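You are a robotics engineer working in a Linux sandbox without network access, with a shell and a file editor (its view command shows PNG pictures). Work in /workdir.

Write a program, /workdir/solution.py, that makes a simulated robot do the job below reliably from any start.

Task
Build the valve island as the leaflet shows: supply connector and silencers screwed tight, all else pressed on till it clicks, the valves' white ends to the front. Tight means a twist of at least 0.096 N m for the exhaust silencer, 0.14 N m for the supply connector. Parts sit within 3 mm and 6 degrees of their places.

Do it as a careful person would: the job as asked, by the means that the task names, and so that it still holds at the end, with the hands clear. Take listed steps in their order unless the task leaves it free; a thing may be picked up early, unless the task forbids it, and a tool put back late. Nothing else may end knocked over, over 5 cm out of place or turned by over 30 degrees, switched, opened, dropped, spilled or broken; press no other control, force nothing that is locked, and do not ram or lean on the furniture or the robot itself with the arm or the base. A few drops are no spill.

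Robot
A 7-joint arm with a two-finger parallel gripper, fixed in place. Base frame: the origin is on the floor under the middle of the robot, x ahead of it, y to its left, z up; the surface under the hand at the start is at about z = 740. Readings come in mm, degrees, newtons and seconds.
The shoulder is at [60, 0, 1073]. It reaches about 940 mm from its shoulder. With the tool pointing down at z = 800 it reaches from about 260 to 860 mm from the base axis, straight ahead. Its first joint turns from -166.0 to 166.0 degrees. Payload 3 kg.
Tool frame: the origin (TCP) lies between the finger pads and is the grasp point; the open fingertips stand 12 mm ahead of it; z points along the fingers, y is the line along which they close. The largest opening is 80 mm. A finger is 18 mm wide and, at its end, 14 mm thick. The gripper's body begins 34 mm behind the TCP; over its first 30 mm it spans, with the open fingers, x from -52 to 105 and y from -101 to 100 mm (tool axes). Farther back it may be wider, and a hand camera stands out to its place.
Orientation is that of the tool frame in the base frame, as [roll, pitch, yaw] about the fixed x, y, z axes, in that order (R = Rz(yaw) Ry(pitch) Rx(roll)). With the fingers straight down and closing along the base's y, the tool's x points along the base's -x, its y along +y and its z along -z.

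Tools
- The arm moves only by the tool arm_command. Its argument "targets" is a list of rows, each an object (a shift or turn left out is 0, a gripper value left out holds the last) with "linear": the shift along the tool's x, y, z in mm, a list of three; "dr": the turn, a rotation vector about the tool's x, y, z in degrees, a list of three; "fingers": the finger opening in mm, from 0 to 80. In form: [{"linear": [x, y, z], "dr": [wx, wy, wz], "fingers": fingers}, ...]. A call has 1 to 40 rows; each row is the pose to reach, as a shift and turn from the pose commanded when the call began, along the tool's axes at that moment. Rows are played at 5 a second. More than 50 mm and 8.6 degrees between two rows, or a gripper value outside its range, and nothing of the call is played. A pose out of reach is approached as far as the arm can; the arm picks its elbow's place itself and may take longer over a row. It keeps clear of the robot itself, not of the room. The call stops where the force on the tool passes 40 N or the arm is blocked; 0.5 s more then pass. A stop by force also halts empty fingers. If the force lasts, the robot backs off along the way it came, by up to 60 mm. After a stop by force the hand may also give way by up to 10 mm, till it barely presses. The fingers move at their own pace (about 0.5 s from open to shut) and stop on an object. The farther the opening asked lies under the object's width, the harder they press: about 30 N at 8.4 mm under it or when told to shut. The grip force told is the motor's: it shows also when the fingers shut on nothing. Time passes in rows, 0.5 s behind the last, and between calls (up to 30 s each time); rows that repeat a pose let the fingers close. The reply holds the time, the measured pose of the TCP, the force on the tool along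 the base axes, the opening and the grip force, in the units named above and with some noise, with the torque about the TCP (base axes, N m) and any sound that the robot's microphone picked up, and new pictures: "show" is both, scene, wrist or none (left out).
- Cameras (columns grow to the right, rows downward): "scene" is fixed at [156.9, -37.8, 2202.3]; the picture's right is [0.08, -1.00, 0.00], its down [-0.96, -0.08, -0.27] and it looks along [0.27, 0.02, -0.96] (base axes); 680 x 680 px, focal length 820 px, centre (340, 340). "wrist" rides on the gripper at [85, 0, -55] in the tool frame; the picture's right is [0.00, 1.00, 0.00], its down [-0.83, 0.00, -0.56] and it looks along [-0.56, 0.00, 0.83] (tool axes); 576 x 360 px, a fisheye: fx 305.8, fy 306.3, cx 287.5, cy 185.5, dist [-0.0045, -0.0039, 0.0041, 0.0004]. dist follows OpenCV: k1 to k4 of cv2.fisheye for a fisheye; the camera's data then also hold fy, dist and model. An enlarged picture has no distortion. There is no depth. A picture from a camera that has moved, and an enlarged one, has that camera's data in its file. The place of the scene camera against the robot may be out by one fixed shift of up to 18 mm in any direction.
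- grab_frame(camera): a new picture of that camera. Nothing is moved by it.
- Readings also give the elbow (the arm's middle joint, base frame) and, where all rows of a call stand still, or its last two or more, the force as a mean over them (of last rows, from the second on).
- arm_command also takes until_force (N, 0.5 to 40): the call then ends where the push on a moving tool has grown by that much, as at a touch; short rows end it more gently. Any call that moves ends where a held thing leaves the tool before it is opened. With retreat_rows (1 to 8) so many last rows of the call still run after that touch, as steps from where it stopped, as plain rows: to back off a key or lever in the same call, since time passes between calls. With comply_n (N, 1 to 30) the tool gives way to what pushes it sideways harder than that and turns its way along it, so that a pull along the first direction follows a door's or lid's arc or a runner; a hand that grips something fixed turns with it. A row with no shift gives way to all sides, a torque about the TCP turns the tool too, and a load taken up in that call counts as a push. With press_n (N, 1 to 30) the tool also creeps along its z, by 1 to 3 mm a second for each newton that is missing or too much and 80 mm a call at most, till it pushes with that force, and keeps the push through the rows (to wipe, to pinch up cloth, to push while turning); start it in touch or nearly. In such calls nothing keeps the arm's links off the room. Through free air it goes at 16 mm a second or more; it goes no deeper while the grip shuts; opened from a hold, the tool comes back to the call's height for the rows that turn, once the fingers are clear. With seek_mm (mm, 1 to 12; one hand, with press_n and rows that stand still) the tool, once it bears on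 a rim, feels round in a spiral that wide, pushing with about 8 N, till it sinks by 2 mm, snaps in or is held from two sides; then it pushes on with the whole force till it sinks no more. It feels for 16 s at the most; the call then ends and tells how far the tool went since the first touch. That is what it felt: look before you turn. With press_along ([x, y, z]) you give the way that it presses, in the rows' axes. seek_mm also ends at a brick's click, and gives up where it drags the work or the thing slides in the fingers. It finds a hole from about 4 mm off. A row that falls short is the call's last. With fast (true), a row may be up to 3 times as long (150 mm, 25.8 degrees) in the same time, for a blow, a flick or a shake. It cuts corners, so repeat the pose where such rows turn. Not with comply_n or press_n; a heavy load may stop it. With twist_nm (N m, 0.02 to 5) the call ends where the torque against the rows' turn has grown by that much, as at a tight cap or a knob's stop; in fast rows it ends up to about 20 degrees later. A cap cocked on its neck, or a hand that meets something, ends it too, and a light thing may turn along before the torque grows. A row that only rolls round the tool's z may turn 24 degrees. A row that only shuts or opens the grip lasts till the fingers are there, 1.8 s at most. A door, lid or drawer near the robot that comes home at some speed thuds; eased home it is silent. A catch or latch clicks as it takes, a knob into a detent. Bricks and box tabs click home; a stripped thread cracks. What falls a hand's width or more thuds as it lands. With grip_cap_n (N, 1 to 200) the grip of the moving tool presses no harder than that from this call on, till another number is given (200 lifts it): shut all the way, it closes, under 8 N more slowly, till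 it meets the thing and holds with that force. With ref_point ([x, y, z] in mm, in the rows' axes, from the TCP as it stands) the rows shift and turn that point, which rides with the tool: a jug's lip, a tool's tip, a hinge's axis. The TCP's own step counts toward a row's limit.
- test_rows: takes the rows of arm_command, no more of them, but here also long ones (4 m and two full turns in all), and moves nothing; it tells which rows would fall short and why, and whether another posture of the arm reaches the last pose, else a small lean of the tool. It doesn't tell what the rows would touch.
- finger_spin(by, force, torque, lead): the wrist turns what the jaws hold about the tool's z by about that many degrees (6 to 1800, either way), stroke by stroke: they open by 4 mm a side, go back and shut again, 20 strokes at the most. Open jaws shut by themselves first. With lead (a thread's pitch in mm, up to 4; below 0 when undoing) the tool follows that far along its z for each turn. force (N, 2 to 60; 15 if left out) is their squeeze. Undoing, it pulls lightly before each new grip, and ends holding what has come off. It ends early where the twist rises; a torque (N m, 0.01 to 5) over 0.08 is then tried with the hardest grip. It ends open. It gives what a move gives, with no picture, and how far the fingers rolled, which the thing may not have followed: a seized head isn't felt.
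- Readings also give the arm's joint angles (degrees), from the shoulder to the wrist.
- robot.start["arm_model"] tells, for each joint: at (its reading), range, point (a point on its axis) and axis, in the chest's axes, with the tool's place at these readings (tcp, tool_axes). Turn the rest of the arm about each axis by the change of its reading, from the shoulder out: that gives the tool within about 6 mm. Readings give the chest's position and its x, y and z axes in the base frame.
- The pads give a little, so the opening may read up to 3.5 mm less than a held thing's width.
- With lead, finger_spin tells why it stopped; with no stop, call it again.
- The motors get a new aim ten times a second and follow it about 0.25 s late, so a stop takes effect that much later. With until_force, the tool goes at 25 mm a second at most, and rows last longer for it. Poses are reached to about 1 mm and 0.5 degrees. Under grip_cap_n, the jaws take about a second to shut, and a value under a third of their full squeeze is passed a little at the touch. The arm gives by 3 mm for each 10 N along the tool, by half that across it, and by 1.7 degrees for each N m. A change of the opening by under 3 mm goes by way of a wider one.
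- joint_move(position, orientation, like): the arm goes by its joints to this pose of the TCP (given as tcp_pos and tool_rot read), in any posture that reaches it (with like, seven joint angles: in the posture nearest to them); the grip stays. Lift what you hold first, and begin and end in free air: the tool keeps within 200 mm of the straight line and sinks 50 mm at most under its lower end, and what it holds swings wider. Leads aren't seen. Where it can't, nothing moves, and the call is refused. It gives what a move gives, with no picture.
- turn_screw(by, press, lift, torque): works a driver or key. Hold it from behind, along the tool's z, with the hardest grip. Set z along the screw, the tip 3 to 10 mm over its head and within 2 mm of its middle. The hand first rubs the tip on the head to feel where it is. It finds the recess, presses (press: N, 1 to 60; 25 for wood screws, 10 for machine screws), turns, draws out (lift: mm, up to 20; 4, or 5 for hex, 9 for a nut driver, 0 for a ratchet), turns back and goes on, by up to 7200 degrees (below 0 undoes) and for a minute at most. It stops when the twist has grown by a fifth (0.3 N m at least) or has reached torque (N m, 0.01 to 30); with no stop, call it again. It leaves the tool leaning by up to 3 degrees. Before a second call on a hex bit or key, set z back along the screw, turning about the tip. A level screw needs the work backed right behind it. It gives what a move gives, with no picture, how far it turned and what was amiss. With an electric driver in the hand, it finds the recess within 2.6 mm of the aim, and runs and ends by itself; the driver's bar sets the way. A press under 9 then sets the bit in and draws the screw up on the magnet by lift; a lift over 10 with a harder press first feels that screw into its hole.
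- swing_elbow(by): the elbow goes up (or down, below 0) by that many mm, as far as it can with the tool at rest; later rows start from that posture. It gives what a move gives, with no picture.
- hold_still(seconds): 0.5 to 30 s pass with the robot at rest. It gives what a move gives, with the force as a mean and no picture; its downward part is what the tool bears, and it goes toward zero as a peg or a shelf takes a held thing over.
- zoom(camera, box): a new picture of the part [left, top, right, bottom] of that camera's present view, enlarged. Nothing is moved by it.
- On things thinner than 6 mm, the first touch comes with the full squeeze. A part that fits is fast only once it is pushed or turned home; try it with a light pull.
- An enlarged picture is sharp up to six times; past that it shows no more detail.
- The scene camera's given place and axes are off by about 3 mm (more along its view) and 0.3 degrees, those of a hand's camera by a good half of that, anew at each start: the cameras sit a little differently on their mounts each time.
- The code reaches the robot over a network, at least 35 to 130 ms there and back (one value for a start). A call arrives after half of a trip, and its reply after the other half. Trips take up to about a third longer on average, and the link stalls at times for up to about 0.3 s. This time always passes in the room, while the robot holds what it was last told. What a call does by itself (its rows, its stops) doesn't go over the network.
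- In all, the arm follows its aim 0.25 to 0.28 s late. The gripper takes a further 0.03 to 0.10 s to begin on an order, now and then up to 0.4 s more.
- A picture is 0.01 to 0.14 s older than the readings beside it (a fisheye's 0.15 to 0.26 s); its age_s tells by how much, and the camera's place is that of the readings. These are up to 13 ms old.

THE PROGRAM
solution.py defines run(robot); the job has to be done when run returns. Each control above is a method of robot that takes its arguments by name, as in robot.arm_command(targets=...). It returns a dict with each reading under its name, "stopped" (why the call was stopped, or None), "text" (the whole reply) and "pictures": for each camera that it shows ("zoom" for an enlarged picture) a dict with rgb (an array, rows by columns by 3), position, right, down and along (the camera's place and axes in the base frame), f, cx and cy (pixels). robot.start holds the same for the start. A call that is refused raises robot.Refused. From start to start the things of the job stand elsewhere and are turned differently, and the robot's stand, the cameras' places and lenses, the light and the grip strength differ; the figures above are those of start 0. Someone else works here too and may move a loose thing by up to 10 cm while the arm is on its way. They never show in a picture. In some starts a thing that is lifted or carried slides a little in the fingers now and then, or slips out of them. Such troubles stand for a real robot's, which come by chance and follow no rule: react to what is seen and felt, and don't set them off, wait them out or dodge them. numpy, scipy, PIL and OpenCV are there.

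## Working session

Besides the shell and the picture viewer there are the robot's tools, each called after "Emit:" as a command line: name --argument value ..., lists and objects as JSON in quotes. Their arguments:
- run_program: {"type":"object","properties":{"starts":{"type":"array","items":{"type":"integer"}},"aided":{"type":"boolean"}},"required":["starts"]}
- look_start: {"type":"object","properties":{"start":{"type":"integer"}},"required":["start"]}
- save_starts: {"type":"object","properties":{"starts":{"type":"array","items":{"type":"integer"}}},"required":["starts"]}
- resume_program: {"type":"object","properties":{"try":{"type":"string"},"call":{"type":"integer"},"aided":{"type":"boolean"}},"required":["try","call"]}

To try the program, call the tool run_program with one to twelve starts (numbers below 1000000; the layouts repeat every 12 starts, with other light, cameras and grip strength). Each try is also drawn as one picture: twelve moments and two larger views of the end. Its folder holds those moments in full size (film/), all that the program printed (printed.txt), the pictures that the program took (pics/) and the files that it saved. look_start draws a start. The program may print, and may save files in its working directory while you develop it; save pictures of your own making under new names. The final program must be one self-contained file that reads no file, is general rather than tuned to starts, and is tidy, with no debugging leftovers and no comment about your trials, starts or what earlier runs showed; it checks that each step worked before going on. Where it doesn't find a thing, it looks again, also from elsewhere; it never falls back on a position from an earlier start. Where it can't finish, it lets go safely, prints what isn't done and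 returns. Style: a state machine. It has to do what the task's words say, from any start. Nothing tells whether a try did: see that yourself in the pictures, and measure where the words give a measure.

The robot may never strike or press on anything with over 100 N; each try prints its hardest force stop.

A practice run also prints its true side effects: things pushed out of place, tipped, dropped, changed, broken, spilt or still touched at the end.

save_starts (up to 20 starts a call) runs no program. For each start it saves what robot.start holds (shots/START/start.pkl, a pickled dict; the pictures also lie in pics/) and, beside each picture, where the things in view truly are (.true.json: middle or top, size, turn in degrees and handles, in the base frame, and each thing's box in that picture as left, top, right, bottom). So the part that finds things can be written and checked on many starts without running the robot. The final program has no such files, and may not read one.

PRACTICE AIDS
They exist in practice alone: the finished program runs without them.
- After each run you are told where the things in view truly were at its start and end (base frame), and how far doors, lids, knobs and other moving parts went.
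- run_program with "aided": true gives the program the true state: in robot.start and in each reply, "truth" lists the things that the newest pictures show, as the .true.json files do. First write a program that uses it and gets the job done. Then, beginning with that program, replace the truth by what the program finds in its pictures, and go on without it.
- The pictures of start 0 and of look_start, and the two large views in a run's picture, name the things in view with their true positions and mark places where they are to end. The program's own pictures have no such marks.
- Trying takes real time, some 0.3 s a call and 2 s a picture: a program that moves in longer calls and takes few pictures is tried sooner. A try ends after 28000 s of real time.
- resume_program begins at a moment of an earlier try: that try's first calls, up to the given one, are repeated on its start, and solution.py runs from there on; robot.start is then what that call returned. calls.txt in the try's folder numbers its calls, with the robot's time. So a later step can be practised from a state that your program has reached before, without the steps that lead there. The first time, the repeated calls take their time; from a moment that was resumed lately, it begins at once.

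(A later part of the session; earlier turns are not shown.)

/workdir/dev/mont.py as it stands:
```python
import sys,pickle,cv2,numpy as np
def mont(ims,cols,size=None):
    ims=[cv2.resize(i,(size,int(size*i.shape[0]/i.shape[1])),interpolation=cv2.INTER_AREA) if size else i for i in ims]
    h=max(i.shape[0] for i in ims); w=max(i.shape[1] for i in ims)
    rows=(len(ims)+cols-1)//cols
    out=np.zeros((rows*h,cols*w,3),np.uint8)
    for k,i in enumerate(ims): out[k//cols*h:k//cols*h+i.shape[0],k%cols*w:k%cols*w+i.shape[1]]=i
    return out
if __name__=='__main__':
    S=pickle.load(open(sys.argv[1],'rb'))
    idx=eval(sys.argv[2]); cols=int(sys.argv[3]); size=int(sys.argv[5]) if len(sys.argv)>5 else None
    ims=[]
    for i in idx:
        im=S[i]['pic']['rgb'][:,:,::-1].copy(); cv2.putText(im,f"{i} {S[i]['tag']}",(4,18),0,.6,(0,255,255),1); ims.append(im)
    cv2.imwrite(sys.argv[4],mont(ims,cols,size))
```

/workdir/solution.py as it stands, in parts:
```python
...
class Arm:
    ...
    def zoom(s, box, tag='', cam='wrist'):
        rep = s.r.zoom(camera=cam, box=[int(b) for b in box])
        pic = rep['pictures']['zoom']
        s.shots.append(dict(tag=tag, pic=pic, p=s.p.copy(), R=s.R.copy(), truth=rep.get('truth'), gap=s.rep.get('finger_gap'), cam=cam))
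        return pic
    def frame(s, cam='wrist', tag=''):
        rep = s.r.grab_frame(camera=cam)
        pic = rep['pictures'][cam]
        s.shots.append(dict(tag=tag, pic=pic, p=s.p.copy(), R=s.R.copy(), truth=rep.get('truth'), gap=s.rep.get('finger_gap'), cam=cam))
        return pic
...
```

Emit:
run_program --starts '[6,0]'

```text
start 6: the program ran to its end; ended at 69 s after 75 calls; force stops 0; side effects: none; picture: runs/007_start6/film.png
truly, at the start (base frame, mm): double valve middle [197.0, 678.0, 764.0], turned -45.0 degrees; single valve middle [116.0, 784.0, 756.0], turned 26.0 degrees; blanking cover middle [104.0, 516.0, 749.0], turned -146.0 degrees; single valve middle [256.0, 619.0, 761.0], turned -45.0 degrees; double valve middle [227.0, 649.0, 764.0], turned 135.0 degrees; solenoid coil middle [323.0, 442.0, 757.0], turned 149.0 degrees; hose fitting middle [664.0, 454.0, 755.0], turned 17.0 degrees; solenoid coil middle [543.0, 557.0, 757.0], turned -69.0 degrees; hose fitting middle [372.0, 380.0, 755.0], turned 149.0 degrees; solenoid coil middle [255.0, 489.0, 757.0], turned 45.0 degrees; hose fitting middle [531.0, 51.0, 755.0], turned -66.0 degrees; solenoid coil middle [502.0, 615.0, 757.0], turned 86.0 degrees; hose fitting middle [506.0, 299.0, 755.0], turned -174.0 degrees; exhaust silencer middle [641.0, 318.0, 771.0], turned -42.0 degrees; exhaust silencer middle [685.0, 277.0, 771.0], turned -42.0 degrees; supply connector middle [791.0, 109.0, 760.0], turned 33.0 degrees
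truly, at the end (base frame, mm): double valve middle [197.0, 678.0, 764.0], turned -45.0 degrees; single valve middle [116.0, 784.0, 756.0], turned 26.0 degrees; blanking cover middle [104.0, 516.0, 749.0], turned -146.0 degrees; single valve middle [256.0, 619.0, 761.0], turned -45.0 degrees; double valve middle [227.0, 649.0, 764.0], turned 135.0 degrees; solenoid coil middle [323.0, 442.0, 757.0], turned 149.0 degrees; hose fitting middle [664.0, 454.0, 755.0], turned 17.0 degrees; solenoid coil middle [543.0, 557.0, 757.0], turned -69.0 degrees; hose fitting middle [372.0, 380.0, 755.0], turned 149.0 degrees; solenoid coil middle [255.0, 489.0, 757.0], turned 45.0 degrees; hose fitting middle [531.0, 51.0, 755.0], turned -66.0 degrees; solenoid coil middle [502.0, 615.0, 757.0], turned 86.0 degrees; hose fitting middle [506.0, 299.0, 755.0], turned -174.0 degrees; exhaust silencer middle [641.0, 318.0, 771.0], turned -42.0 degrees; exhaust silencer middle [685.0, 277.0, 771.0], turned -42.0 degrees; supply connector middle [791.0, 109.0, 760.0], turned 33.0 degrees
0 [[0.0, 0.0, -0.1], [0.0, 0.0, -0.1], [0.0, 0.0, -0.1], [1.5, -0.1, -0.2], [1.5, -0.1, -0.1], [1.5, -0.1, -0.2], [1.5, -0.1, -0.2], [1.5, -0.1, -0.2], [-0.0, 0.3, -0.3], [-0.0, 0.3, -0.4], [-0.0, 0.3, -0.4], [-0.0, 0.3, -0.4], [-0.8, -0.3, -0.2], [0.1, 0.4, -0.2], [1.4, 0.0, -0.3], [-0.1, 0.1, -0.3], [-0.8, -0.1, -0.2]]
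1 [[-0.4, 0.3, -0.1], [-0.9, 0.8, 0.1], [0.1, 1.5, 0.1], [0.1, 1.5, 0.1], [0.1, 1.5, 0.1], [0.1, 1.5, 0.1], [0.1, 1.5, 0.1], [0.1, 1.5, 0.1], [0.0, -0.3, -0.1], [0.0, -0.3, -0.1], [0.0, -0.3, -0.1], [0.4, -0.9, -0.0], [0.4, -0.8, -0.0], [-0.4, 0.1, 0.0], [0.1, 1.4, 0.0], [-0.3, -0.0, 0.1], [-0.2, 0.1, 0.1]]
2 [[0.0, 0.0, 0.0], [0.4, -0.4, 0.1], [0.6, -1.3, 1.1], [0.5, -1.2, 0.9], [0.5, -1.2, 1.0], [0.5, -1.2, 1.0], [0.5, -1.2, 1.0], [0.5, -1.2, 1.0], [0.4, -1.0, -0.2], [0.5, -1.1, -0.1], [0.4, -1.0, -0.1], [0.5, -1.1, -0.1], [0.1, 0.1, -1.4], [0.5, -1.1, -0.2], [0.5, -0.9, 0.8], [0.3, -0.1, -0.3], [-0.0, -0.3, -1.3]]
still [[0.0, -0.1, -0.2], [0.0, -0.1, -0.2], [0.0, -0.1, -0.2], [0.0, -0.1, -0.2]]
down [[0.6, -0.2, -20.1], [0.7, -0.2, -25.4], [0.6, -0.4, -28.0], [0.5, -0.3, -30.2], [0.6, -0.2, -32.2], [0.7, -0.6, -0.2], [0.7, 0.3, -20.2], [1.0, -0.5, -25.7], [0.7, -0.3, -28.2], [0.6, -0.1, -29.8], [0.7, -0.1, -32.3]]

start 0: the program ran to its end; ended at 101 s after 43 calls; force stops 0; side effects: none; picture: runs/007_start0/film.png
truly, at the start (base frame, mm): double valve middle [569.0, 340.0, 764.0], turned -90.0 degrees; single valve middle [569.0, 382.0, 761.0], turned 90.0 degrees; blanking cover middle [635.0, 501.0, 749.0], turned -101.0 degrees; single valve middle [569.0, 256.0, 761.0], turned -90.0 degrees; double valve middle [569.0, 298.0, 764.0], turned 90.0 degrees; solenoid coil middle [790.0, 355.0, 757.0], turned -60.0 degrees; hose fitting middle [735.0, -387.0, 755.0], turned 63.0 degrees; solenoid coil middle [514.0, 96.0, 757.0], turned 28.0 degrees; hose fitting middle [706.0, -323.0, 755.0], turned -131.0 degrees; solenoid coil middle [477.0, 160.0, 757.0], turned -6.0 degrees; hose fitting middle [736.0, -263.0, 755.0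], turned -33.0 degrees; solenoid coil middle [484.0, -84.0, 757.0], turned -1.0 degrees; hose fitting middle [686.0, -31.0, 755.0], turned 142.0 degrees; exhaust silencer middle [555.0, -221.0, 771.0], turned -70.0 degrees; exhaust silencer middle [576.0, -277.0, 771.0], turned -70.0 degrees; supply connector middle [611.0, -486.0, 760.0], turned -3.0 degrees
truly, at the end (base frame, mm): double valve middle [569.0, 340.0, 764.0], turned -90.0 degrees; single valve middle [569.0, 382.0, 761.0], turned 90.0 degrees; blanking cover middle [635.0, 501.0, 749.0], turned -101.0 degrees; single valve middle [569.0, 256.0, 761.0], turned -90.0 degrees; double valve middle [569.0, 298.0, 764.0], turned 90.0 degrees; solenoid coil middle [790.0, 355.0, 757.0], turned -60.0 degrees; hose fitting middle [735.0, -387.0, 755.0], turned 63.0 degrees; solenoid coil middle [514.0, 96.0, 757.0], turned 28.0 degrees; hose fitting middle [706.0, -323.0, 755.0], turned -131.0 degrees; solenoid coil middle [477.0, 160.0, 757.0], turned -6.0 degrees; hose fitting middle [736.0, -263.0, 755.0], turned -33.0 degrees; solenoid coil middle [484.0, -84.0, 757.0], turned -1.0 degrees; hose fitting middle [686.0, -31.0, 755.0], turned 142.0 degrees; exhaust silencer middle [555.0, -221.0, 771.0], turned -70.0 degrees; exhaust silencer middle [576.0, -277.0, 771.0], turned -70.0 degrees; supply connector middle [611.0, -486.0, 760.0], turned -3.0 degrees
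1] T [0.0, 0.0, 0.0] gap 20.4 0.0 stopped in row 11: the force on the tool changed by as much as was ask 
[-26.4, 32.3, -13.1, 127.0, 14.1, 32.2, -9.8]
20 camz 81 t 29.1 [440.9, -329.8, 754.5] [180.0, -19.9, 139.0] F [-1.1, 0.0, 2.5] T [0.01, 0.0, 0.05] gap 20.3 0.0 stopped in row 11: the force on the tool changed by as much as was ask 
[-26.1, 35.6, -14.3, 118.9, 12.1, 47.1, -8.1]
30 camz 90 t 36.4 [439.0, -330.6, 755.0] [180.0, -30.0, 139.0] F [-0.8, -0.6, 1.3] T [0.03, 0.0, 0.03] gap 20.3 0.1 stopped in row 11: the force on the tool changed by as much as was ask 
[-26.9, 40.3, -14.6, 110.1, 10.8, 61.5, -7.5]
40 camz 97 t 43.7 [441.1, -329.8, 755.3] [-179.8, -40.1, 138.9] F [0.2, 0.4, 1.0] T [0.04, 0.05, 0.04] gap 20.4 0.0 stopped in row 11: the force on the tool changed by as much as was ask 
[-28.0, 46.3, -14.2, 99.7, 9.9, 75.8, -6.7]
50 camz 100 t 50.9 [440.6, -330.6, 754.6] [-179.9, -49.9, 138.9] F [-0.6, -0.6, 1.1] T [0.04, 0.0, 0.03] gap 20.4 0.0 stopped in row 11: the force on the tool changed by as much as was ask 
[-29.6, 53.2, -13.6, 88.9, 9.3, 89.4, -6.4]
-20 camz 22 t 67.0 [440.2, -330.4, 754.6] [-179.9, 20.1, -41.1] F [-1.1, -0.3, 0.6] T [-0.01, 0.02, 0.02] gap 20.4 0.1 stopped in row 11: the force on the tool changed by as much as was ask 
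[-39.4, 34.6, -1.5, 119.0, 1.4, 46.5, -180.9]
-30 camz 4 t 74.2 [439.4, -330.4, 755.2] [180.0, 30.4, -41.2] F [-0.8, 0.6, 1.1] T [0.02, 0.03, 0.03] gap 20.4 0.0 stopped in row 11: the force on the tool changed by as much as was ask 
[-40.5, 39.3, -0.6, 109.8, 0.5, 61.3, -180.2]
-40 camz -12 t 81.2 [440.7, -330.1, 763.2] [-179.8, 39.7, -40.7] F [-0.1, 1.0, 1.5] T [-0.07, -0.13, 0.01] gap 20.4 0.0 stopped in row 10: the force on the tool changed by as much as was ask 
[-41.3, 43.9, 0.4, 100.7, -0.3, 75.1, -180.0]
-50 camz -30 t 87.2 [439.2, -329.7, 781.7] [180.0, 50.0, -41.2] F [0.4, 0.0, 0.3] T [-0.01, -0.01, 0.0] gap 20.4 0.1 stopped in row 8: the force on the tool changed by as much as was aske 
[-42.1, 48.7, 1.2, 90.7, -0.7, 90.7, -179.4]
-60 camz -46 t 92.5 [440.9, -330.5, 800.1] [179.5, 60.0, -41.3] F [0.2, -1.0, -0.4] T [-0.02, 0.0, 0.0] gap 20.4 0.0 stopped in row 6: the force on the tool changed by as much as was aske 
[-42.4, 55.0, 2.0, 79.0, -1.3, 106.1, -178.9]
-70 camz -61 t 97.0 [439.8, -330.0, 818.3] [-179.3, 69.7, -40.2] F [0.9, -0.7, 1.4] T [-0.15, -0.13, 0.01] gap 20.4 0.0 stopped in row 5: the force on the tool changed by as much as was aske 
[-42.8, 61.5, 2.7, 67.8, -1.5, 120.5, -179.0]
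```

```bash
cd /workdir; ls -l --time-style=full-iso runs/00[78]*/printed.txt; cat runs/007*/printed.txt; python3 dev/mont.py runs/007*/shots.pkl "[0,1,2]" 3 v/a.png;  cat runs/008*/printed.txt | cut -c1-150
```

```text
-rw-r--r-- 1 agent agent 2815 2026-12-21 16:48:07.662576751 +0000 runs/007_start0/printed.txt
-rw-r--r-- 1 agent agent 1255 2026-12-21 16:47:53.556509036 +0000 runs/007_start6/printed.txt
0 camz 55 t 14.5 [440.0, -329.2, 752.4] [-179.8, -0.2, 138.7] F [-0.1, 0.3, 0.8] T [-0.03, 0.02, -0.03] gap 20.4 0.0 stopped in row 12: the force on the tool changed by as much as was ask 
[-28.2, 30.6, -10.1, 133.4, 16.7, 17.3, -11.7]
10 camz 69 t 21.8 [440.1, -328.8, 753.5] [-180.0, -9.9, 139.1] F [-1.2, 0.5, 1.1] T [0.0, 0.0, 0.0] gap 20.4 0.0 stopped in row 11: the force on the tool changed by as much as was ask 
[-26.4, 32.3, -13.1, 127.0, 14.1, 32.2, -9.8]
20 camz 81 t 29.1 [440.9, -329.8, 754.5] [180.0, -19.9, 139.0] F [-1.1, 0.0, 2.5] T [0.01, 0.0, 0.05] gap 20.3 0.0 stopped in row 11: the force on the tool changed by as much as was ask 
[-26.1, 35.6, -14.3, 118.9, 12.1, 47.1, -8.1]
30 camz 90 t 36.4 [439.0, -330.6, 755.0] [180.0, -30.0, 139.0] F [-0.8, -0.6, 1.3] T [0.03, 0.0, 0.03] gap 20.3 0.1 stopped in row 11: the force on the tool changed by as much as was ask 
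[-26.9, 40.3, -14.6, 110.1, 10.8, 61.5, -7.5]
40 camz 97 t 43.7 [441.1, -329.8, 755.3] [-179.8, -40.1, 138.9] F [0.2, 0.4, 1.0] T [0.04, 0.05, 0.04] gap 20.4 0.0 stopped in row 11: the force on the tool changed by as much as was ask 
[-28.0, 46.3, -14.2, 99.7, 9.9, 75.8, -6.7]
50 camz 100 t 50.9 [440.6, -330.6, 754.6] [-179.9, -49.9, 138.9] F [-0.6, -0.6, 1.1] T [0.04, 0.0, 0.03] gap 20.4 0.0 stopped in row 11: the force on the tool changed by as much as was ask 
[-29.6, 53.2, -13.6, 88.9, 9.3, 89.4, -6.4]
-20 camz 22 t 67.0 [440.2, -330.4, 754.6] [-179.9, 20.1, -41.1] F [-1.1, -0.3, 0.6] T [-0.01, 0.02, 0.02] gap 20.4 0.1 stopped in row 11: the force on the tool changed by as much as was ask 
[-39.4, 34.6, -1.5, 119.0, 1.4, 46.5, -180.9]
-30 camz 4 t 74.2 [439.4, -330.4, 755.2] [180.0, 30.4, -41.2] F [-0.8, 0.6, 1.1] T [0.02, 0.03, 0.03] gap 20.4 0.0 stopped in row 11: the force on the tool changed by as much as was ask 
[-40.5, 39.3, -0.6, 109.8, 0.5, 61.3, -180.2]
-40 camz -12 t 81.2 [440.7, -330.1, 763.2] [-179.8, 39.7, -40.7] F [-0.1, 1.0, 1.5] T [-0.07, -0.13, 0.01] gap 20.4 0.0 stopped in row 10: the force on the tool changed by as much as was ask 
[-41.3, 43.9, 0.4, 100.7, -0.3, 75.1, -180.0]
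-50 camz -30 t 87.2 [439.2, -329.7, 781.7] [180.0, 50.0, -41.2] F [0.4, 0.0, 0.3] T [-0.01, -0.01, 0.0] gap 20.4 0.1 stopped in row 8: the force on the tool changed by as much as was aske 
[-42.1, 48.7, 1.2, 90.7, -0.7, 90.7, -179.4]
-60 camz -46 t 92.5 [440.9, -330.5, 800.1] [179.5, 60.0, -41.3] F [0.2, -1.0, -0.4] T [-0.02, 0.0, 0.0] gap 20.4 0.0 stopped in row 6: the force on the tool changed by as much as was aske 
[-42.4, 55.0, 2.0, 79.0, -1.3, 106.1, -178.9]
-70 camz -61 t 97.0 [439.8, -330.0, 818.3] [-179.3, 69.7, -40.2] F [0.9, -0.7, 1.4] T [-0.15, -0.13, 0.01] gap 20.4 0.0 stopped in row 5: the force on the tool changed by as much as was aske 
[-42.8, 61.5, 2.7, 67.8, -1.5, 120.5, -179.0]
0 [[0.0, 0.0, -0.1], [0.0, 0.0, -0.1], [0.0, 0.0, -0.1], [1.5, -0.1, -0.2], [1.5, -0.1, -0.1], [1.5, -0.1, -0.2], [1.5, -0.1, -0.2], [1.5, -0.1, -0.2], [-0.0, 0.3, -0.3], [-0.0, 0.3, -0.4], [-0.0, 0.3, -0.4], [-0.0, 0.3, -0.4], [-0.8, -0.3, -0.2], [0.1, 0.4, -0.2], [1.4, 0.0, -0.3], [-0.1, 0.1, -0.3], [-0.8, -0.1, -0.2]]
1 [[-0.4, 0.3, -0.1], [-0.9, 0.8, 0.1], [0.1, 1.5, 0.1], [0.1, 1.5, 0.1], [0.1, 1.5, 0.1], [0.1, 1.5, 0.1], [0.1, 1.5, 0.1], [0.1, 1.5, 0.1], [0.0, -0.3, -0.1], [0.0, -0.3, -0.1], [0.0, -0.3, -0.1], [0.4, -0.9, -0.0], [0.4, -0.8, -0.0], [-0.4, 0.1, 0.0], [0.1, 1.4, 0.0], [-0.3, -0.0, 0.1], [-0.2, 0.1, 0.1]]
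2 [[0.0, 0.0, 0.0], [0.4, -0.4, 0.1], [0.6, -1.3, 1.1], [0.5, -1.2, 0.9], [0.5, -1.2, 1.0], [0.5, -1.2, 1.0], [0.5, -1.2, 1.0], [0.5, -1.2, 1.0], [0.4, -1.0, -0.2], [0.5, -1.1, -0.1], [0.4, -1.0, -0.1], [0.5, -1.1, -0.1], [0.1, 0.1, -1.4], [0.5, -1.1, -0.2], [0.5, -0.9, 0.8], [0.3, -0.1, -0.3], [-0.0, -0.3, -1.3]]
still [[0.0, -0.1, -0.2], [0.0, -0.1, -0.2], [0.0, -0.1, -0.2], [0.0, -0.1, -0.2]]
down [[0.6, -0.2, -20.1], [0.7, -0.2, -25.4], [0.6, -0.4, -28.0], [0.5, -0.3, -30.2], [0.6, -0.2, -32.2], [0.7, -0.6, -0.2], [0.7, 0.3, -20.2], [1.0, -0.5, -25.7], [0.7, -0.3, -28.2], [0.6, -0.1, -29.8], [0.7, -0.1, -32.3]]Traceback (most recent call last):
  File "/workdir/dev/mont.py", line 11, in <module>
    idx=eval(sys.argv[2]); cols=int(sys.argv[3]); size=int(sys.argv[5]) if len(sys.argv)>5 else None
  File "<string>", line 1
    runs/007_start6/shots.pkl
            ^
SyntaxError: invalid decimal literal
cat: 'runs/008*/printed.txt': No such file or directory
```

View /workdir/v/a.png

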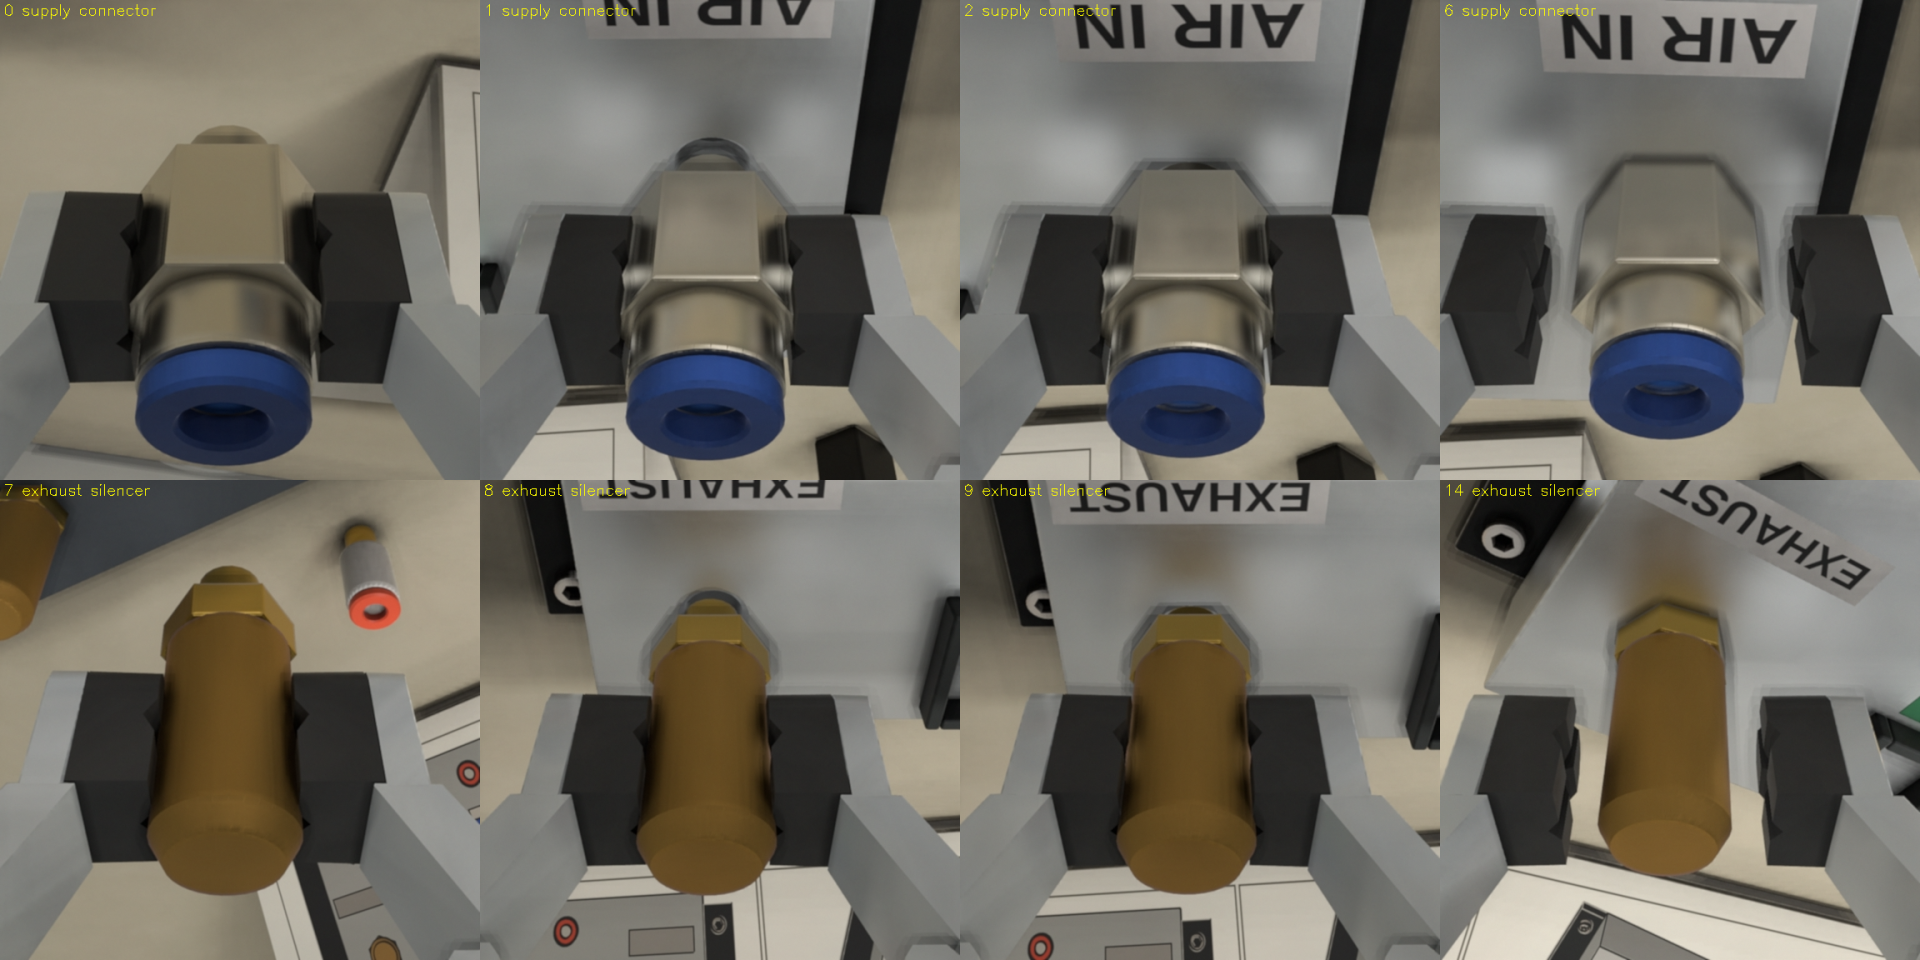

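```bash
cd /workdir; python3 dev/mont.py runs/007_start6/shots.pkl "[0,1,2]" 3 v/a.png 600
```

```text
(no output)
```

View /workdir/v/a.png

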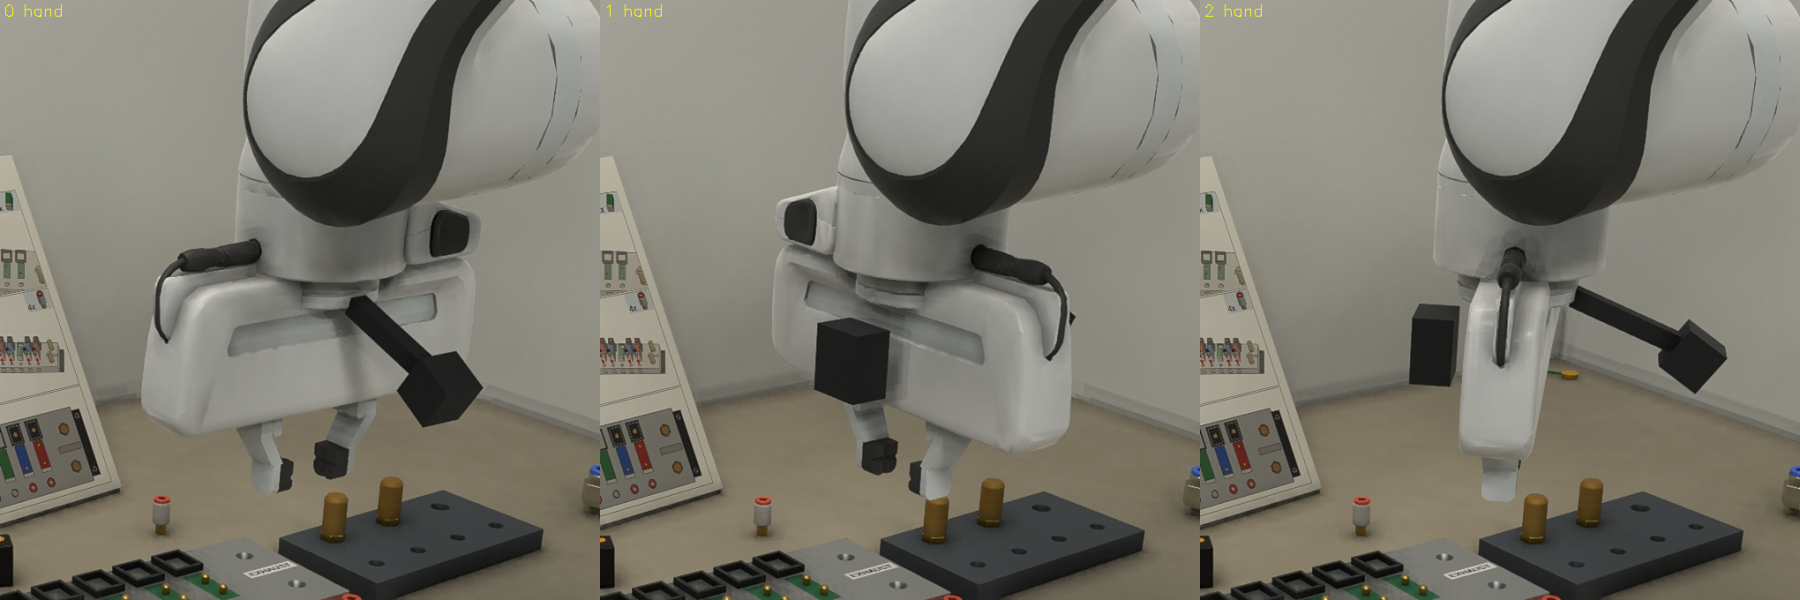

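```bash
cd /workdir; cat > dev/ov.py <<'EOF'
import pickle,cv2,numpy as np,itertools,sys
sys.path.insert(0,'dev'); from mont import mont
S=pickle.load(open('runs/007_start6/shots.pkl','rb'))
g=15
boxes=[((-21,21),(-102,102),(-100,-34)),((-53,-26),(-20,20),(-92,-48)),((72,110),(-14,14),(-86,-48)),((-45,45),(-45,45),(-150,-100))]
for s in(1,-1):
    boxes+=[((-9,9),(s*g,s*(g+14)),(-8,12)),((-10,10),(s*(g+5),s*(g+27)),(-34,-8))]
ims=[]
for s in S:
    p=s['pic'];A=np.array([p['right'],p['down'],p['along']]);im=cv2.resize(p['rgb'][:,:,::-1],None,fx=1.5,fy=1.5)
    for b in boxes:
        P=np.array(list(itertools.product(*b)),float)@s['R'].T+s['p']+SH if 0 else np.array(list(itertools.product(*b)),float)@s['R'].T+s['p']
        v=(P-p['position'])@A.T;u=(v[:,:2]/v[:,2:]*p['f']+[p['cx'],p['cy']]+eval(sys.argv[1]))*1.5
        for i in range(8):
            for k in(1,2,4):
                if i&k==0: cv2.line(im,tuple(u[i].astype(int)),tuple(u[i+k].astype(int)),(0,0,255),1,cv2.LINE_AA)
    ims.append(im[250:950,150:900])
cv2.imwrite('v/a.png',mont(ims[::2],2))
EOF
python3 dev/ov.py "[0,0]"
```

```text
(no output)
```

View /workdir/v/a.png

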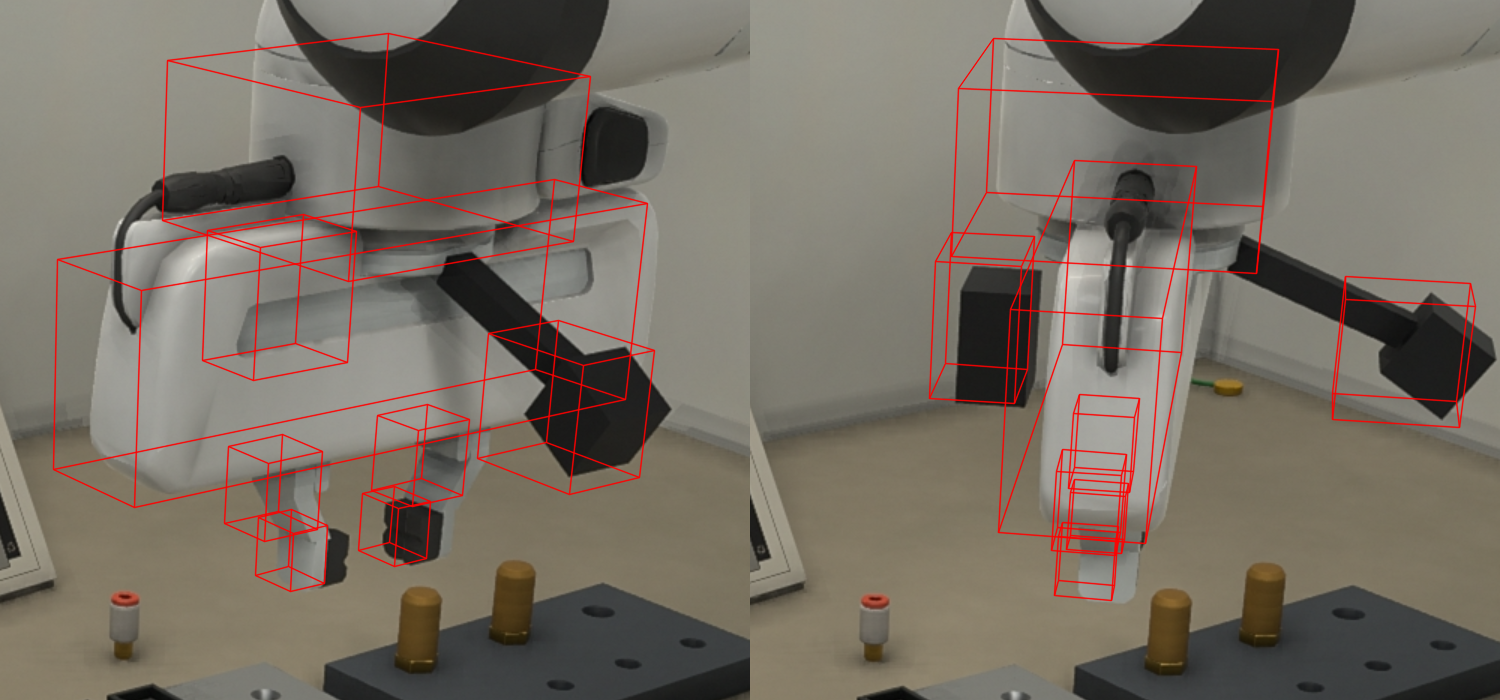

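```bash
mkdir -p /workdir/dev/src; cd /workdir; cat > dev/src/10_geo.py <<'EOF'
import itertools
import math

import cv2
import numpy as np
from numpy.linalg import inv, norm
from scipy.ndimage import map_coordinates
from scipy.optimize import least_squares
from scipy.spatial import ConvexHull
from scipy.spatial.transform import Rotation


# ---------------------------------------------------------------- poses (4 x 4 matrices; mm and degrees)

def shift(x=0.0, y=0.0, z=0.0):
    pose = np.eye(4)
    pose[:3, 3] = x, y, z
    return pose


def turn(x=0.0, y=0.0, z=0.0):
    """The turn by this rotation vector."""
    pose = np.eye(4)
    pose[:3, :3] = cv2.Rodrigues(np.radians(np.array([x, y, z], float)))[0]
    return pose


def nudge(six):
    return shift(*six[:3]) @ turn(*six[3:])


def rotvec(pose):
    return Rotation.from_matrix(pose[:3, :3]).as_rotvec(degrees=True)


def moved(pose, points):
    return np.asarray(points, float) @ pose[:3, :3].T + pose[:3, 3]


def placed(pose, point):
    """The same attitude at another point."""
    pose = pose.copy()
    pose[:3, 3] = point
    return pose


def unit(vectors):
    return vectors / np.maximum(norm(vectors, axis=-1, keepdims=True), 1e-9)


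def angle(a, b):
    return math.degrees(math.acos(np.clip(unit(np.asarray(a, float)) @ unit(np.asarray(b, float)), -1, 1)))


def bearing(vector):
    return math.degrees(math.atan2(vector[1], vector[0]))


def wrap(degrees, middle=0.0):
    return (degrees - middle + 180) % 360 - 180 + middle


def swing(a, b):
    """The least turn that takes direction a to direction b."""
    axis = np.cross(a, b)
    if norm(axis) < 1e-6:
        axis = np.cross(a, [0.6, 0.8, 0.0])
    return turn(*unit(axis) * angle(a, b))


UP = np.array([0.0, 0.0, 1.0])
DOWN = np.diag([-1.0, 1.0, -1.0, 1.0])


def tool_at(point, heading, lean=0.0):
    """Fingers down, the camera looking along the heading; a positive lean raises the camera."""
    return shift(*point) @ turn(z=heading) @ DOWN @ turn(y=lean)


def split(tool):
    """A tool's attitude as its slant (a level rotation vector) and its heading."""
    slant = swing(-UP, tool[:3, 2])
    return rotvec(slant), bearing(-(slant.T @ tool)[:3, 0])

EOF
cat > dev/src/50_arm.py <<'EOF'

# ---------------------------------------------------------------- the arm

SHOULDER = np.array([60.0, 0.0, 1073.0])
ROLL_MIDDLE, ROLL_SPAN = 45.0, 150.0     # headings that the last joint allows, against the arm's bearing


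def roll(tool):
    """The tool's heading against the arm's bearing, in the last joint's range."""
    return wrap(split(tool)[1] - bearing(tool[:3, 3] - SHOULDER), ROLL_MIDDLE)


def between(start, end, step=45.0, twist=8.0):
    """Poses along the straight line, rolling the way round that the last joint allows."""
    (slant0, heading0), (slant1, _) = split(start), split(end)
    spin = roll(end) - roll(start) + wrap(bearing(end[:3, 3] - SHOULDER) - bearing(start[:3, 3] - SHOULDER))
    if norm(rotvec(inv(start) @ end)) < 25:
        spin = wrap(spin)
    way = end[:3, 3] - start[:3, 3]
    count = max(1, math.ceil(max(norm(way) / step, math.hypot(spin, norm(slant1 - slant0)) * 1.05 / twist)))
    if norm(slant1 - slant0) > 5:
        count = max(count, math.ceil((abs(spin) + norm(slant1 - slant0)) / twist))
    return [shift(*start[:3, 3] + way * t) @ turn(*slant0 + (slant1 - slant0) * t) @ turn(z=heading0 + spin * t) @ DOWN
            for t in np.arange(1, count + 1) / count]


class Arm:
    """Keeps the latest readings and turns poses in the base frame into rows."""

    def __init__(self, robot):
        self.robot = robot
        self.heard = ''
        self.note(robot.start)

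    def note(self, reply):
        self.pose = shift(*reply['tcp_pos'])
        self.pose[:3, :3] = Rotation.from_euler('xyz', reply['tool_rot'], degrees=True).as_matrix()
        self.gap = reply['finger_gap']
        self.force = np.array(reply.get('mean force', reply['wrist_force']), float)
        self.torque = np.array(reply['torque'], float)
        self.stopped = reply['stopped'] or ''
        self.heard += str(reply.get('heard', ''))
        return reply

    @property
    def point(self):
        return self.pose[:3, 3].copy()

    def rows(self, poses, fingers=None):
        steps = [inv(self.pose) @ pose for pose in poses]
        grip = {} if fingers is None else {'fingers': float(np.clip(fingers, 0, 80))}
        return [dict(linear=step[:3, 3].tolist(), dr=rotvec(step).tolist(), **grip) for step in steps]

    def play(self, poses, fingers=None, **options):
        """Runs through the poses; False if the arm was stopped on the way."""
        while poses:
            count = 1
            while count < min(len(poses), 40) and norm(rotvec(inv(self.pose) @ poses[count])) < 165:
                count += 1
            self.note(self.robot.arm_command(targets=self.rows(poses[:count], fingers), **options))
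            if self.stopped:
                return False
            poses = poses[count:]
            if poses:
                poses = between(self.pose, poses[0])[:-1] + poses
        return True

    def move(self, pose, step=45.0, fingers=None, **options):
        return self.play(between(self.pose, pose, step) + [pose], fingers, **options)

    def grip(self, opening, rows=2):
        self.note(self.robot.arm_command(targets=[dict(fingers=float(np.clip(opening, 0, 80)))] * rows))

EOF
cat > dev/src/30_cam.py <<'EOF'

# ---------------------------------------------------------------- pictures

MOUNT = shift(85, 0, -55) @ turn(y=-34.2) @ turn(z=90)      # the hand camera in the tool frame
FRAME, FRAME_MIDDLE, FRAME_FOCUS = (576, 360), np.array([287.5, 185.5]), 306.0


class View:
    """One enlarged picture of the hand camera, with the tool's pose and opening at that time."""

    def __init__(self, picture, tool, gap, mount):
        self.rgb = picture['rgb']
        self.focus = picture['f']
        self.middle = np.array([picture['cx'], picture['cy']]) - 0.5
        self.tool, self.gap = tool, gap
        self.remount(mount)

    def remount(self, mount):
        self.camera = self.tool @ mount
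        self.eye = self.camera[:3, 3]

    def depth(self, points):
        return (np.asarray(points, float) - self.eye) @ self.camera[:3, 2]

    def project(self, points):
        local = (np.asarray(points, float) - self.eye) @ self.camera[:3, :3]
        return local[..., :2] / np.maximum(local[..., 2:], 1.0) * self.focus + self.middle

    def onto(self, pixels, height):
        """Where the rays through these pixels meet a level plane."""
        flat = (np.asarray(pixels, float) - self.middle) / self.focus
        rays = np.concatenate([flat, np.ones_like(flat[..., :1])], -1) @ self.camera[:3, :3].T
        return self.eye + rays * (height - self.eye[2]) / np.minimum(rays[..., 2:], -1e-3)

    def shows(self, pixels, border=0):
        return ((pixels >= border) & (pixels <= np.array(self.rgb.shape[1::-1]) - 1 - border)).all(-1)


def sample(image, pixels):
    """The image's values at these pixels (any array of x, y pairs)."""
    flat = pixels.reshape(-1, pixels.shape[-2], 2).astype(np.float32)
    values = cv2.remap(image, flat[..., 0], flat[..., 1], cv2.INTER_LINEAR, borderMode=cv2.BORDER_REPLICATE)
    return values.reshape(pixels.shape[:-1] + image.shape[2:])


def zoom_box(tool, point, radius):
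    """The square of the fisheye frame that holds a ball round the point."""
    local = moved(inv(tool @ MOUNT), point)
    centre = FRAME_MIDDLE + unit(local[:2]) * math.radians(angle(local, UP)) * FRAME_FOCUS
    half = np.clip(FRAME_FOCUS * math.atan(radius / norm(local)), 44, FRAME[1] / 2)
    centre = np.clip(centre, half, np.array(FRAME) - half)
    return [int(round(v)) for v in (*(centre - half), *(centre + half))]

EOF
cat > dev/src/35_man.py <<'EOF'

# ---------------------------------------------------------------- finding the manifold

PITCH, PAD = 34.0, np.array([46.0, 16.0])
STATIONS = [2 * PITCH, PITCH, 0.0, -PITCH, -2 * PITCH]      # across the manifold, stations 1 to 5
DECK = 30.0                                                 # the manifold's top over the table


def greenness(view):
    rgb = cv2.GaussianBlur(view.rgb.astype(np.float32), (0, 0), 0.7)
    return (rgb[..., 1] - np.maximum(rgb[..., 0], rgb[..., 2] * 0.9)) / (rgb[..., 1] + 8)


def spot_manifold(view, height):
    """The manifold's pose from its row of green seals and the dark sockets behind them, or None.

    Its frame lies on the middle seal, x to the back and y to the supply port."""
    green = (greenness(view) > 0.2).astype(np.uint8)
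    grey = view.rgb.astype(np.float32).mean(2)
    count, _, stats, centres = cv2.connectedComponentsWithStats(green)
    blobs = [view.onto(centres[k], height) for k in range(1, count) if stats[k, 4] > 60]
    inside = np.array([[x, y + side, 0] for y in STATIONS for x in (-18, 0, 19) for side in (-5, 5)])
    beside = np.array([[x, y + side, 0] for y in STATIONS for x in (-18, 0, 19) for side in (-15, 15)])
    sockets = np.array([[x, y + side, 4] for y in STATIONS for x in (33, 40, 47) for side in (-11, 11)])
    best, found = 0.7, None
    for a, b in itertools.permutations(blobs, 2):
        steps = round(norm(b - a) / PITCH)
        if not 2 <= steps <= 4 or abs(norm(b - a) / steps - PITCH) > 3:
            continue
        for first in range(5 - steps):
            pose = shift(*(a + b) / 2) @ turn(z=bearing(b - a) - 90) @ shift(y=(2 - first - steps / 2) * PITCH)
            seen = [view.project(moved(pose, points)) for points in (inside, beside, sockets, sockets * [-1, 1, 1])]
            if not view.shows(seen[0]).all():
                continue
            score = sample(green, seen[0]).mean() - sample(green, seen[1]).mean()
            if score > best and sample(grey, seen[2]).mean() < sample(grey, seen[3]).mean():
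                best, found = score, pose
    return found


def seal_outline():
    """Points on the seals' edges and the outward directions there, in the manifold's frame."""
    points, normals = [], []
    for y, side in itertools.product(STATIONS, (-1, 1)):
        for t in np.linspace(-0.42, 0.42, 8):
            points.append([t * PAD[0], y + side * PAD[1] / 2, 0])
            normals.append([0, side, 0])
        for t in np.linspace(-0.35, 0.35, 5):
            points.append([side * PAD[0] / 2, y + t * PAD[1], 0])
            normals.append([side, 0, 0])
    return np.array(points), np.array(normals, float)


def seal_edges(view, points, normals, reach):
    """Where the picture shows those edges: which were found, their pixels and their normals."""
    pixels = view.project(points)
    along = unit(view.project(points + 0.1 * np.cross(normals, UP)) - pixels)
    across = along[:, ::-1] * [1, -1]
    across *= np.sign(((view.project(points + 0.1 * normals) - pixels) * across).sum(1))[:, None]
    steps = np.arange(-reach, reach + 0.1, 0.25)
    lines = pixels[:, None] + across[:, None] * steps[:, None]
    level = cv2.GaussianBlur(view.rgb.astype(np.float32).mean(2), (0, 0), 0.8)
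    rise = np.gradient(map_coordinates(level, [lines[..., 1], lines[..., 0]], mode='nearest'), axis=1)
    green = sample(greenness(view), np.stack([lines - 3 * across[:, None], lines + 3 * across[:, None]]))
    rise *= (green[0] > 0.15) & (green[1] < 0.15)
    peak = rise.argmax(1)
    good = view.shows(lines, 3).all(1) & (rise.max(1) > 0.8) & (peak > 0) & (peak < len(steps) - 1)
    return good, pixels + across * steps[peak, None], across


def calibrate(views, manifold):
    """Fits the camera's mount and the manifold's pose to the seals' edges in all views.

    Returns both and the median miss in pixels."""
    points, normals = seal_outline()

    def unpack(x):
        for view in views:
            view.remount(MOUNT @ nudge(x[:6]))
        pose = manifold @ shift(*x[6:9]) @ turn(z=x[9])
        return pose, moved(pose, points + normals * x[10])

    def misses(x):
        world = unpack(x)[1]
        return np.concatenate([((view.project(world) - pixels) * across).sum(1)[good]
                               for view, (good, pixels, across) in zip(views, edges)] + [x[:6] * 0.1, x[6:] * 0.01])

    x = np.zeros(11)
    for reach in (18, 12, 6, 3, 3):
        pose, world = unpack(x)
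        edges = [seal_edges(view, world, normals @ pose[:3, :3].T, reach) for view in views]
        fit = least_squares(misses, x, loss='cauchy', f_scale=reach / 8)
        x = fit.x
    enough = sum(good.sum() > 30 for good, _, _ in edges) >= 3
    return MOUNT @ nudge(x[:6]), unpack(x)[0], np.median(abs(fit.fun)) if enough else math.inf

EOF
cat > dev/e5.py <<'EOF'
import pickle, time
def run(robot):
    arm = Arm(robot); shots=[]; t0=time.time()
    mount=[MOUNT]
    def look(point, radius, tag):
        rep = robot.zoom(camera='wrist', box=zoom_box(arm.pose, point, radius))
        shots.append(dict(tag=tag, pic=rep['pictures']['zoom'], tool=arm.pose.copy(), gap=arm.gap, truth=rep.get('truth')))
        return View(rep['pictures']['zoom'], arm.pose, arm.gap, mount[0])
    def aim(point, heading, lean, dist, off=0):
        t = tool_at((0,0,0), heading, lean); c = t @ MOUNT @ turn(x=off)
        return placed(t, point - c[:3,2]*dist - c[:3,3])
    def ahead(): return moved(arm.pose@MOUNT,[0,0,200])
    sc = robot.start['pictures']['scene']
    guess = sc['position'] + sc['along']*(770-sc['position'][2])/sc['along'][2]
    az = bearing(guess-SHOULDER)
    arm.move(tool_at(moved(shift(*SHOULDER)@turn(z=az),[440,0,-60]), az, 10))
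    v = look(ahead(), 1000, 'find')
    M = spot_manifold(v, 770)
    print('guess', guess.round(), 'az', round(az), 'M', None if M is None else (M[:3,3].round(1), round(bearing(M[:3,0]),1)))
    yaw = bearing(M[:3,0]); views=[]
    for h, lean in ((0,20),(80,0),(0,-15),(-80,0)):
        arm.move(aim(M[:3,3], yaw+h, lean, 200)); views.append(look(M[:3,3], 95, 'cal'))
    mount[0], M, miss = calibrate(views, M)
    d=inv(MOUNT)@mount[0]
    print('M', M[:3,3].round(2), round(bearing(M[:3,0]),2), 'mount', d[:3,3].round(2), rotvec(d).round(2), 'miss', round(miss,3))
    for x,y in ((-130,-390),(-130,-130),(-130,130),(-130,390),(110,390),(110,130),(110,-130),(110,-390)):
        P=moved(M,[x,y,-20]); az=bearing(P-SHOULDER)
        T=aim(P, yaw, 15 if x<0 else 5, 330 if x<0 else 360)
        ok=arm.move(T); look(ahead(),1000,'survey')
        if not ok or norm(arm.point-T[:3,3])>5: print('short',x,y,arm.stopped,arm.point,T[:3,3])
    arm.move(tool_at(moved(M,[-100,-100,200]), yaw))
    things = sorted(robot.start['truth'], key=lambda t: bearing(np.array(t['centre'])-SHOULDER))
    for t in things:
        P=np.array(t['centre']); az=bearing(P-SHOULDER); r=norm((P-SHOULDER)[:2])
        back = moved(inv(M),P)[0]>80
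        T=aim(P, az, 0, 210, 0 if r>740 or back else 12)
        if r>790: T=aim(P,az,-10,210)
        arm.move(T); look(P, 70, t['name'])
    pickle.dump(dict(shots=shots, M=M, mount=mount[0], start=robot.start['truth']), open('shots.pkl','wb'))
    print('real', round(time.time()-t0))
EOF
python3 - <<'EOF'
exec(open('/workdir/dev/src/10_geo.py').read()+open('/workdir/dev/src/30_cam.py').read())
print(MOUNT.round(3)); c=tool_at((0,0,0),0)@MOUNT@turn(x=12); print(c.round(2))
EOF
cat dev/src/10_geo.py dev/src/30_cam.py dev/src/35_man.py dev/src/50_arm.py dev/e5.py > solution.py
python3 - <<'EOF'
import pickle
exec(open('/workdir/solution.py').read())
S=pickle.load(open('/workdir/runs/004_start4/shots.pkl','rb'))
def V(s):
    T=shift(*s['p']);T[:3,:3]=s['R'];return View(s['pic'],T,80,MOUNT)
M=spot_manifold(V(S[3]),770);print(M.round(2))
m,M,e=calibrate([V(s) for s in S[2:11]],M);print(M.round(2),(inv(MOUNT)@m)[:3,3],rotvec(inv(MOUNT)@m),e)
for s in range(12):
    sc=pickle.load(open(f'/workdir/shots/{s}/start.pkl','rb'))['pictures']['scene']
    g=sc['position'] + sc['along']*(770-sc['position'][2])/sc['along'][2];print(g.round(),end='')
EOF
```

```text
[[  0.     -0.827  -0.562  85.   ]
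 [  1.      0.      0.      0.   ]
 [  0.     -0.562   0.827 -55.   ]
 [  0.      0.      0.      1.   ]]
[[ -0.     0.93   0.38 -85.  ]
 [  1.     0.    -0.     0.  ]
 [ -0.     0.38  -0.93  55.  ]
 [  0.     0.     0.     1.  ]]
[[  1.     0.     0.   583.96]
 [ -0.     1.     0.   -11.84]
 [  0.     0.     1.   770.  ]
 [  0.     0.     0.     1.  ]]
[[  1.    -0.     0.   586.05]
 [  0.     1.     0.   -10.08]
 [  0.     0.     1.   777.13]
 [  0.     0.     0.     1.  ]] [ 1.32649908  3.147695   -2.80570926] [-0.10162849  0.0338982  -0.065078  ] 0.23909687418775247
[552.  -5. 770.][587.  -8. 770.][485. 520. 770.][450. 362. 770.][609.  48. 770.][598. -94. 770.][507. 513. 770.][417. 475. 770.][372. 390. 770.][489. 359. 770.][405. 495. 770.][344. 421. 770.]
```

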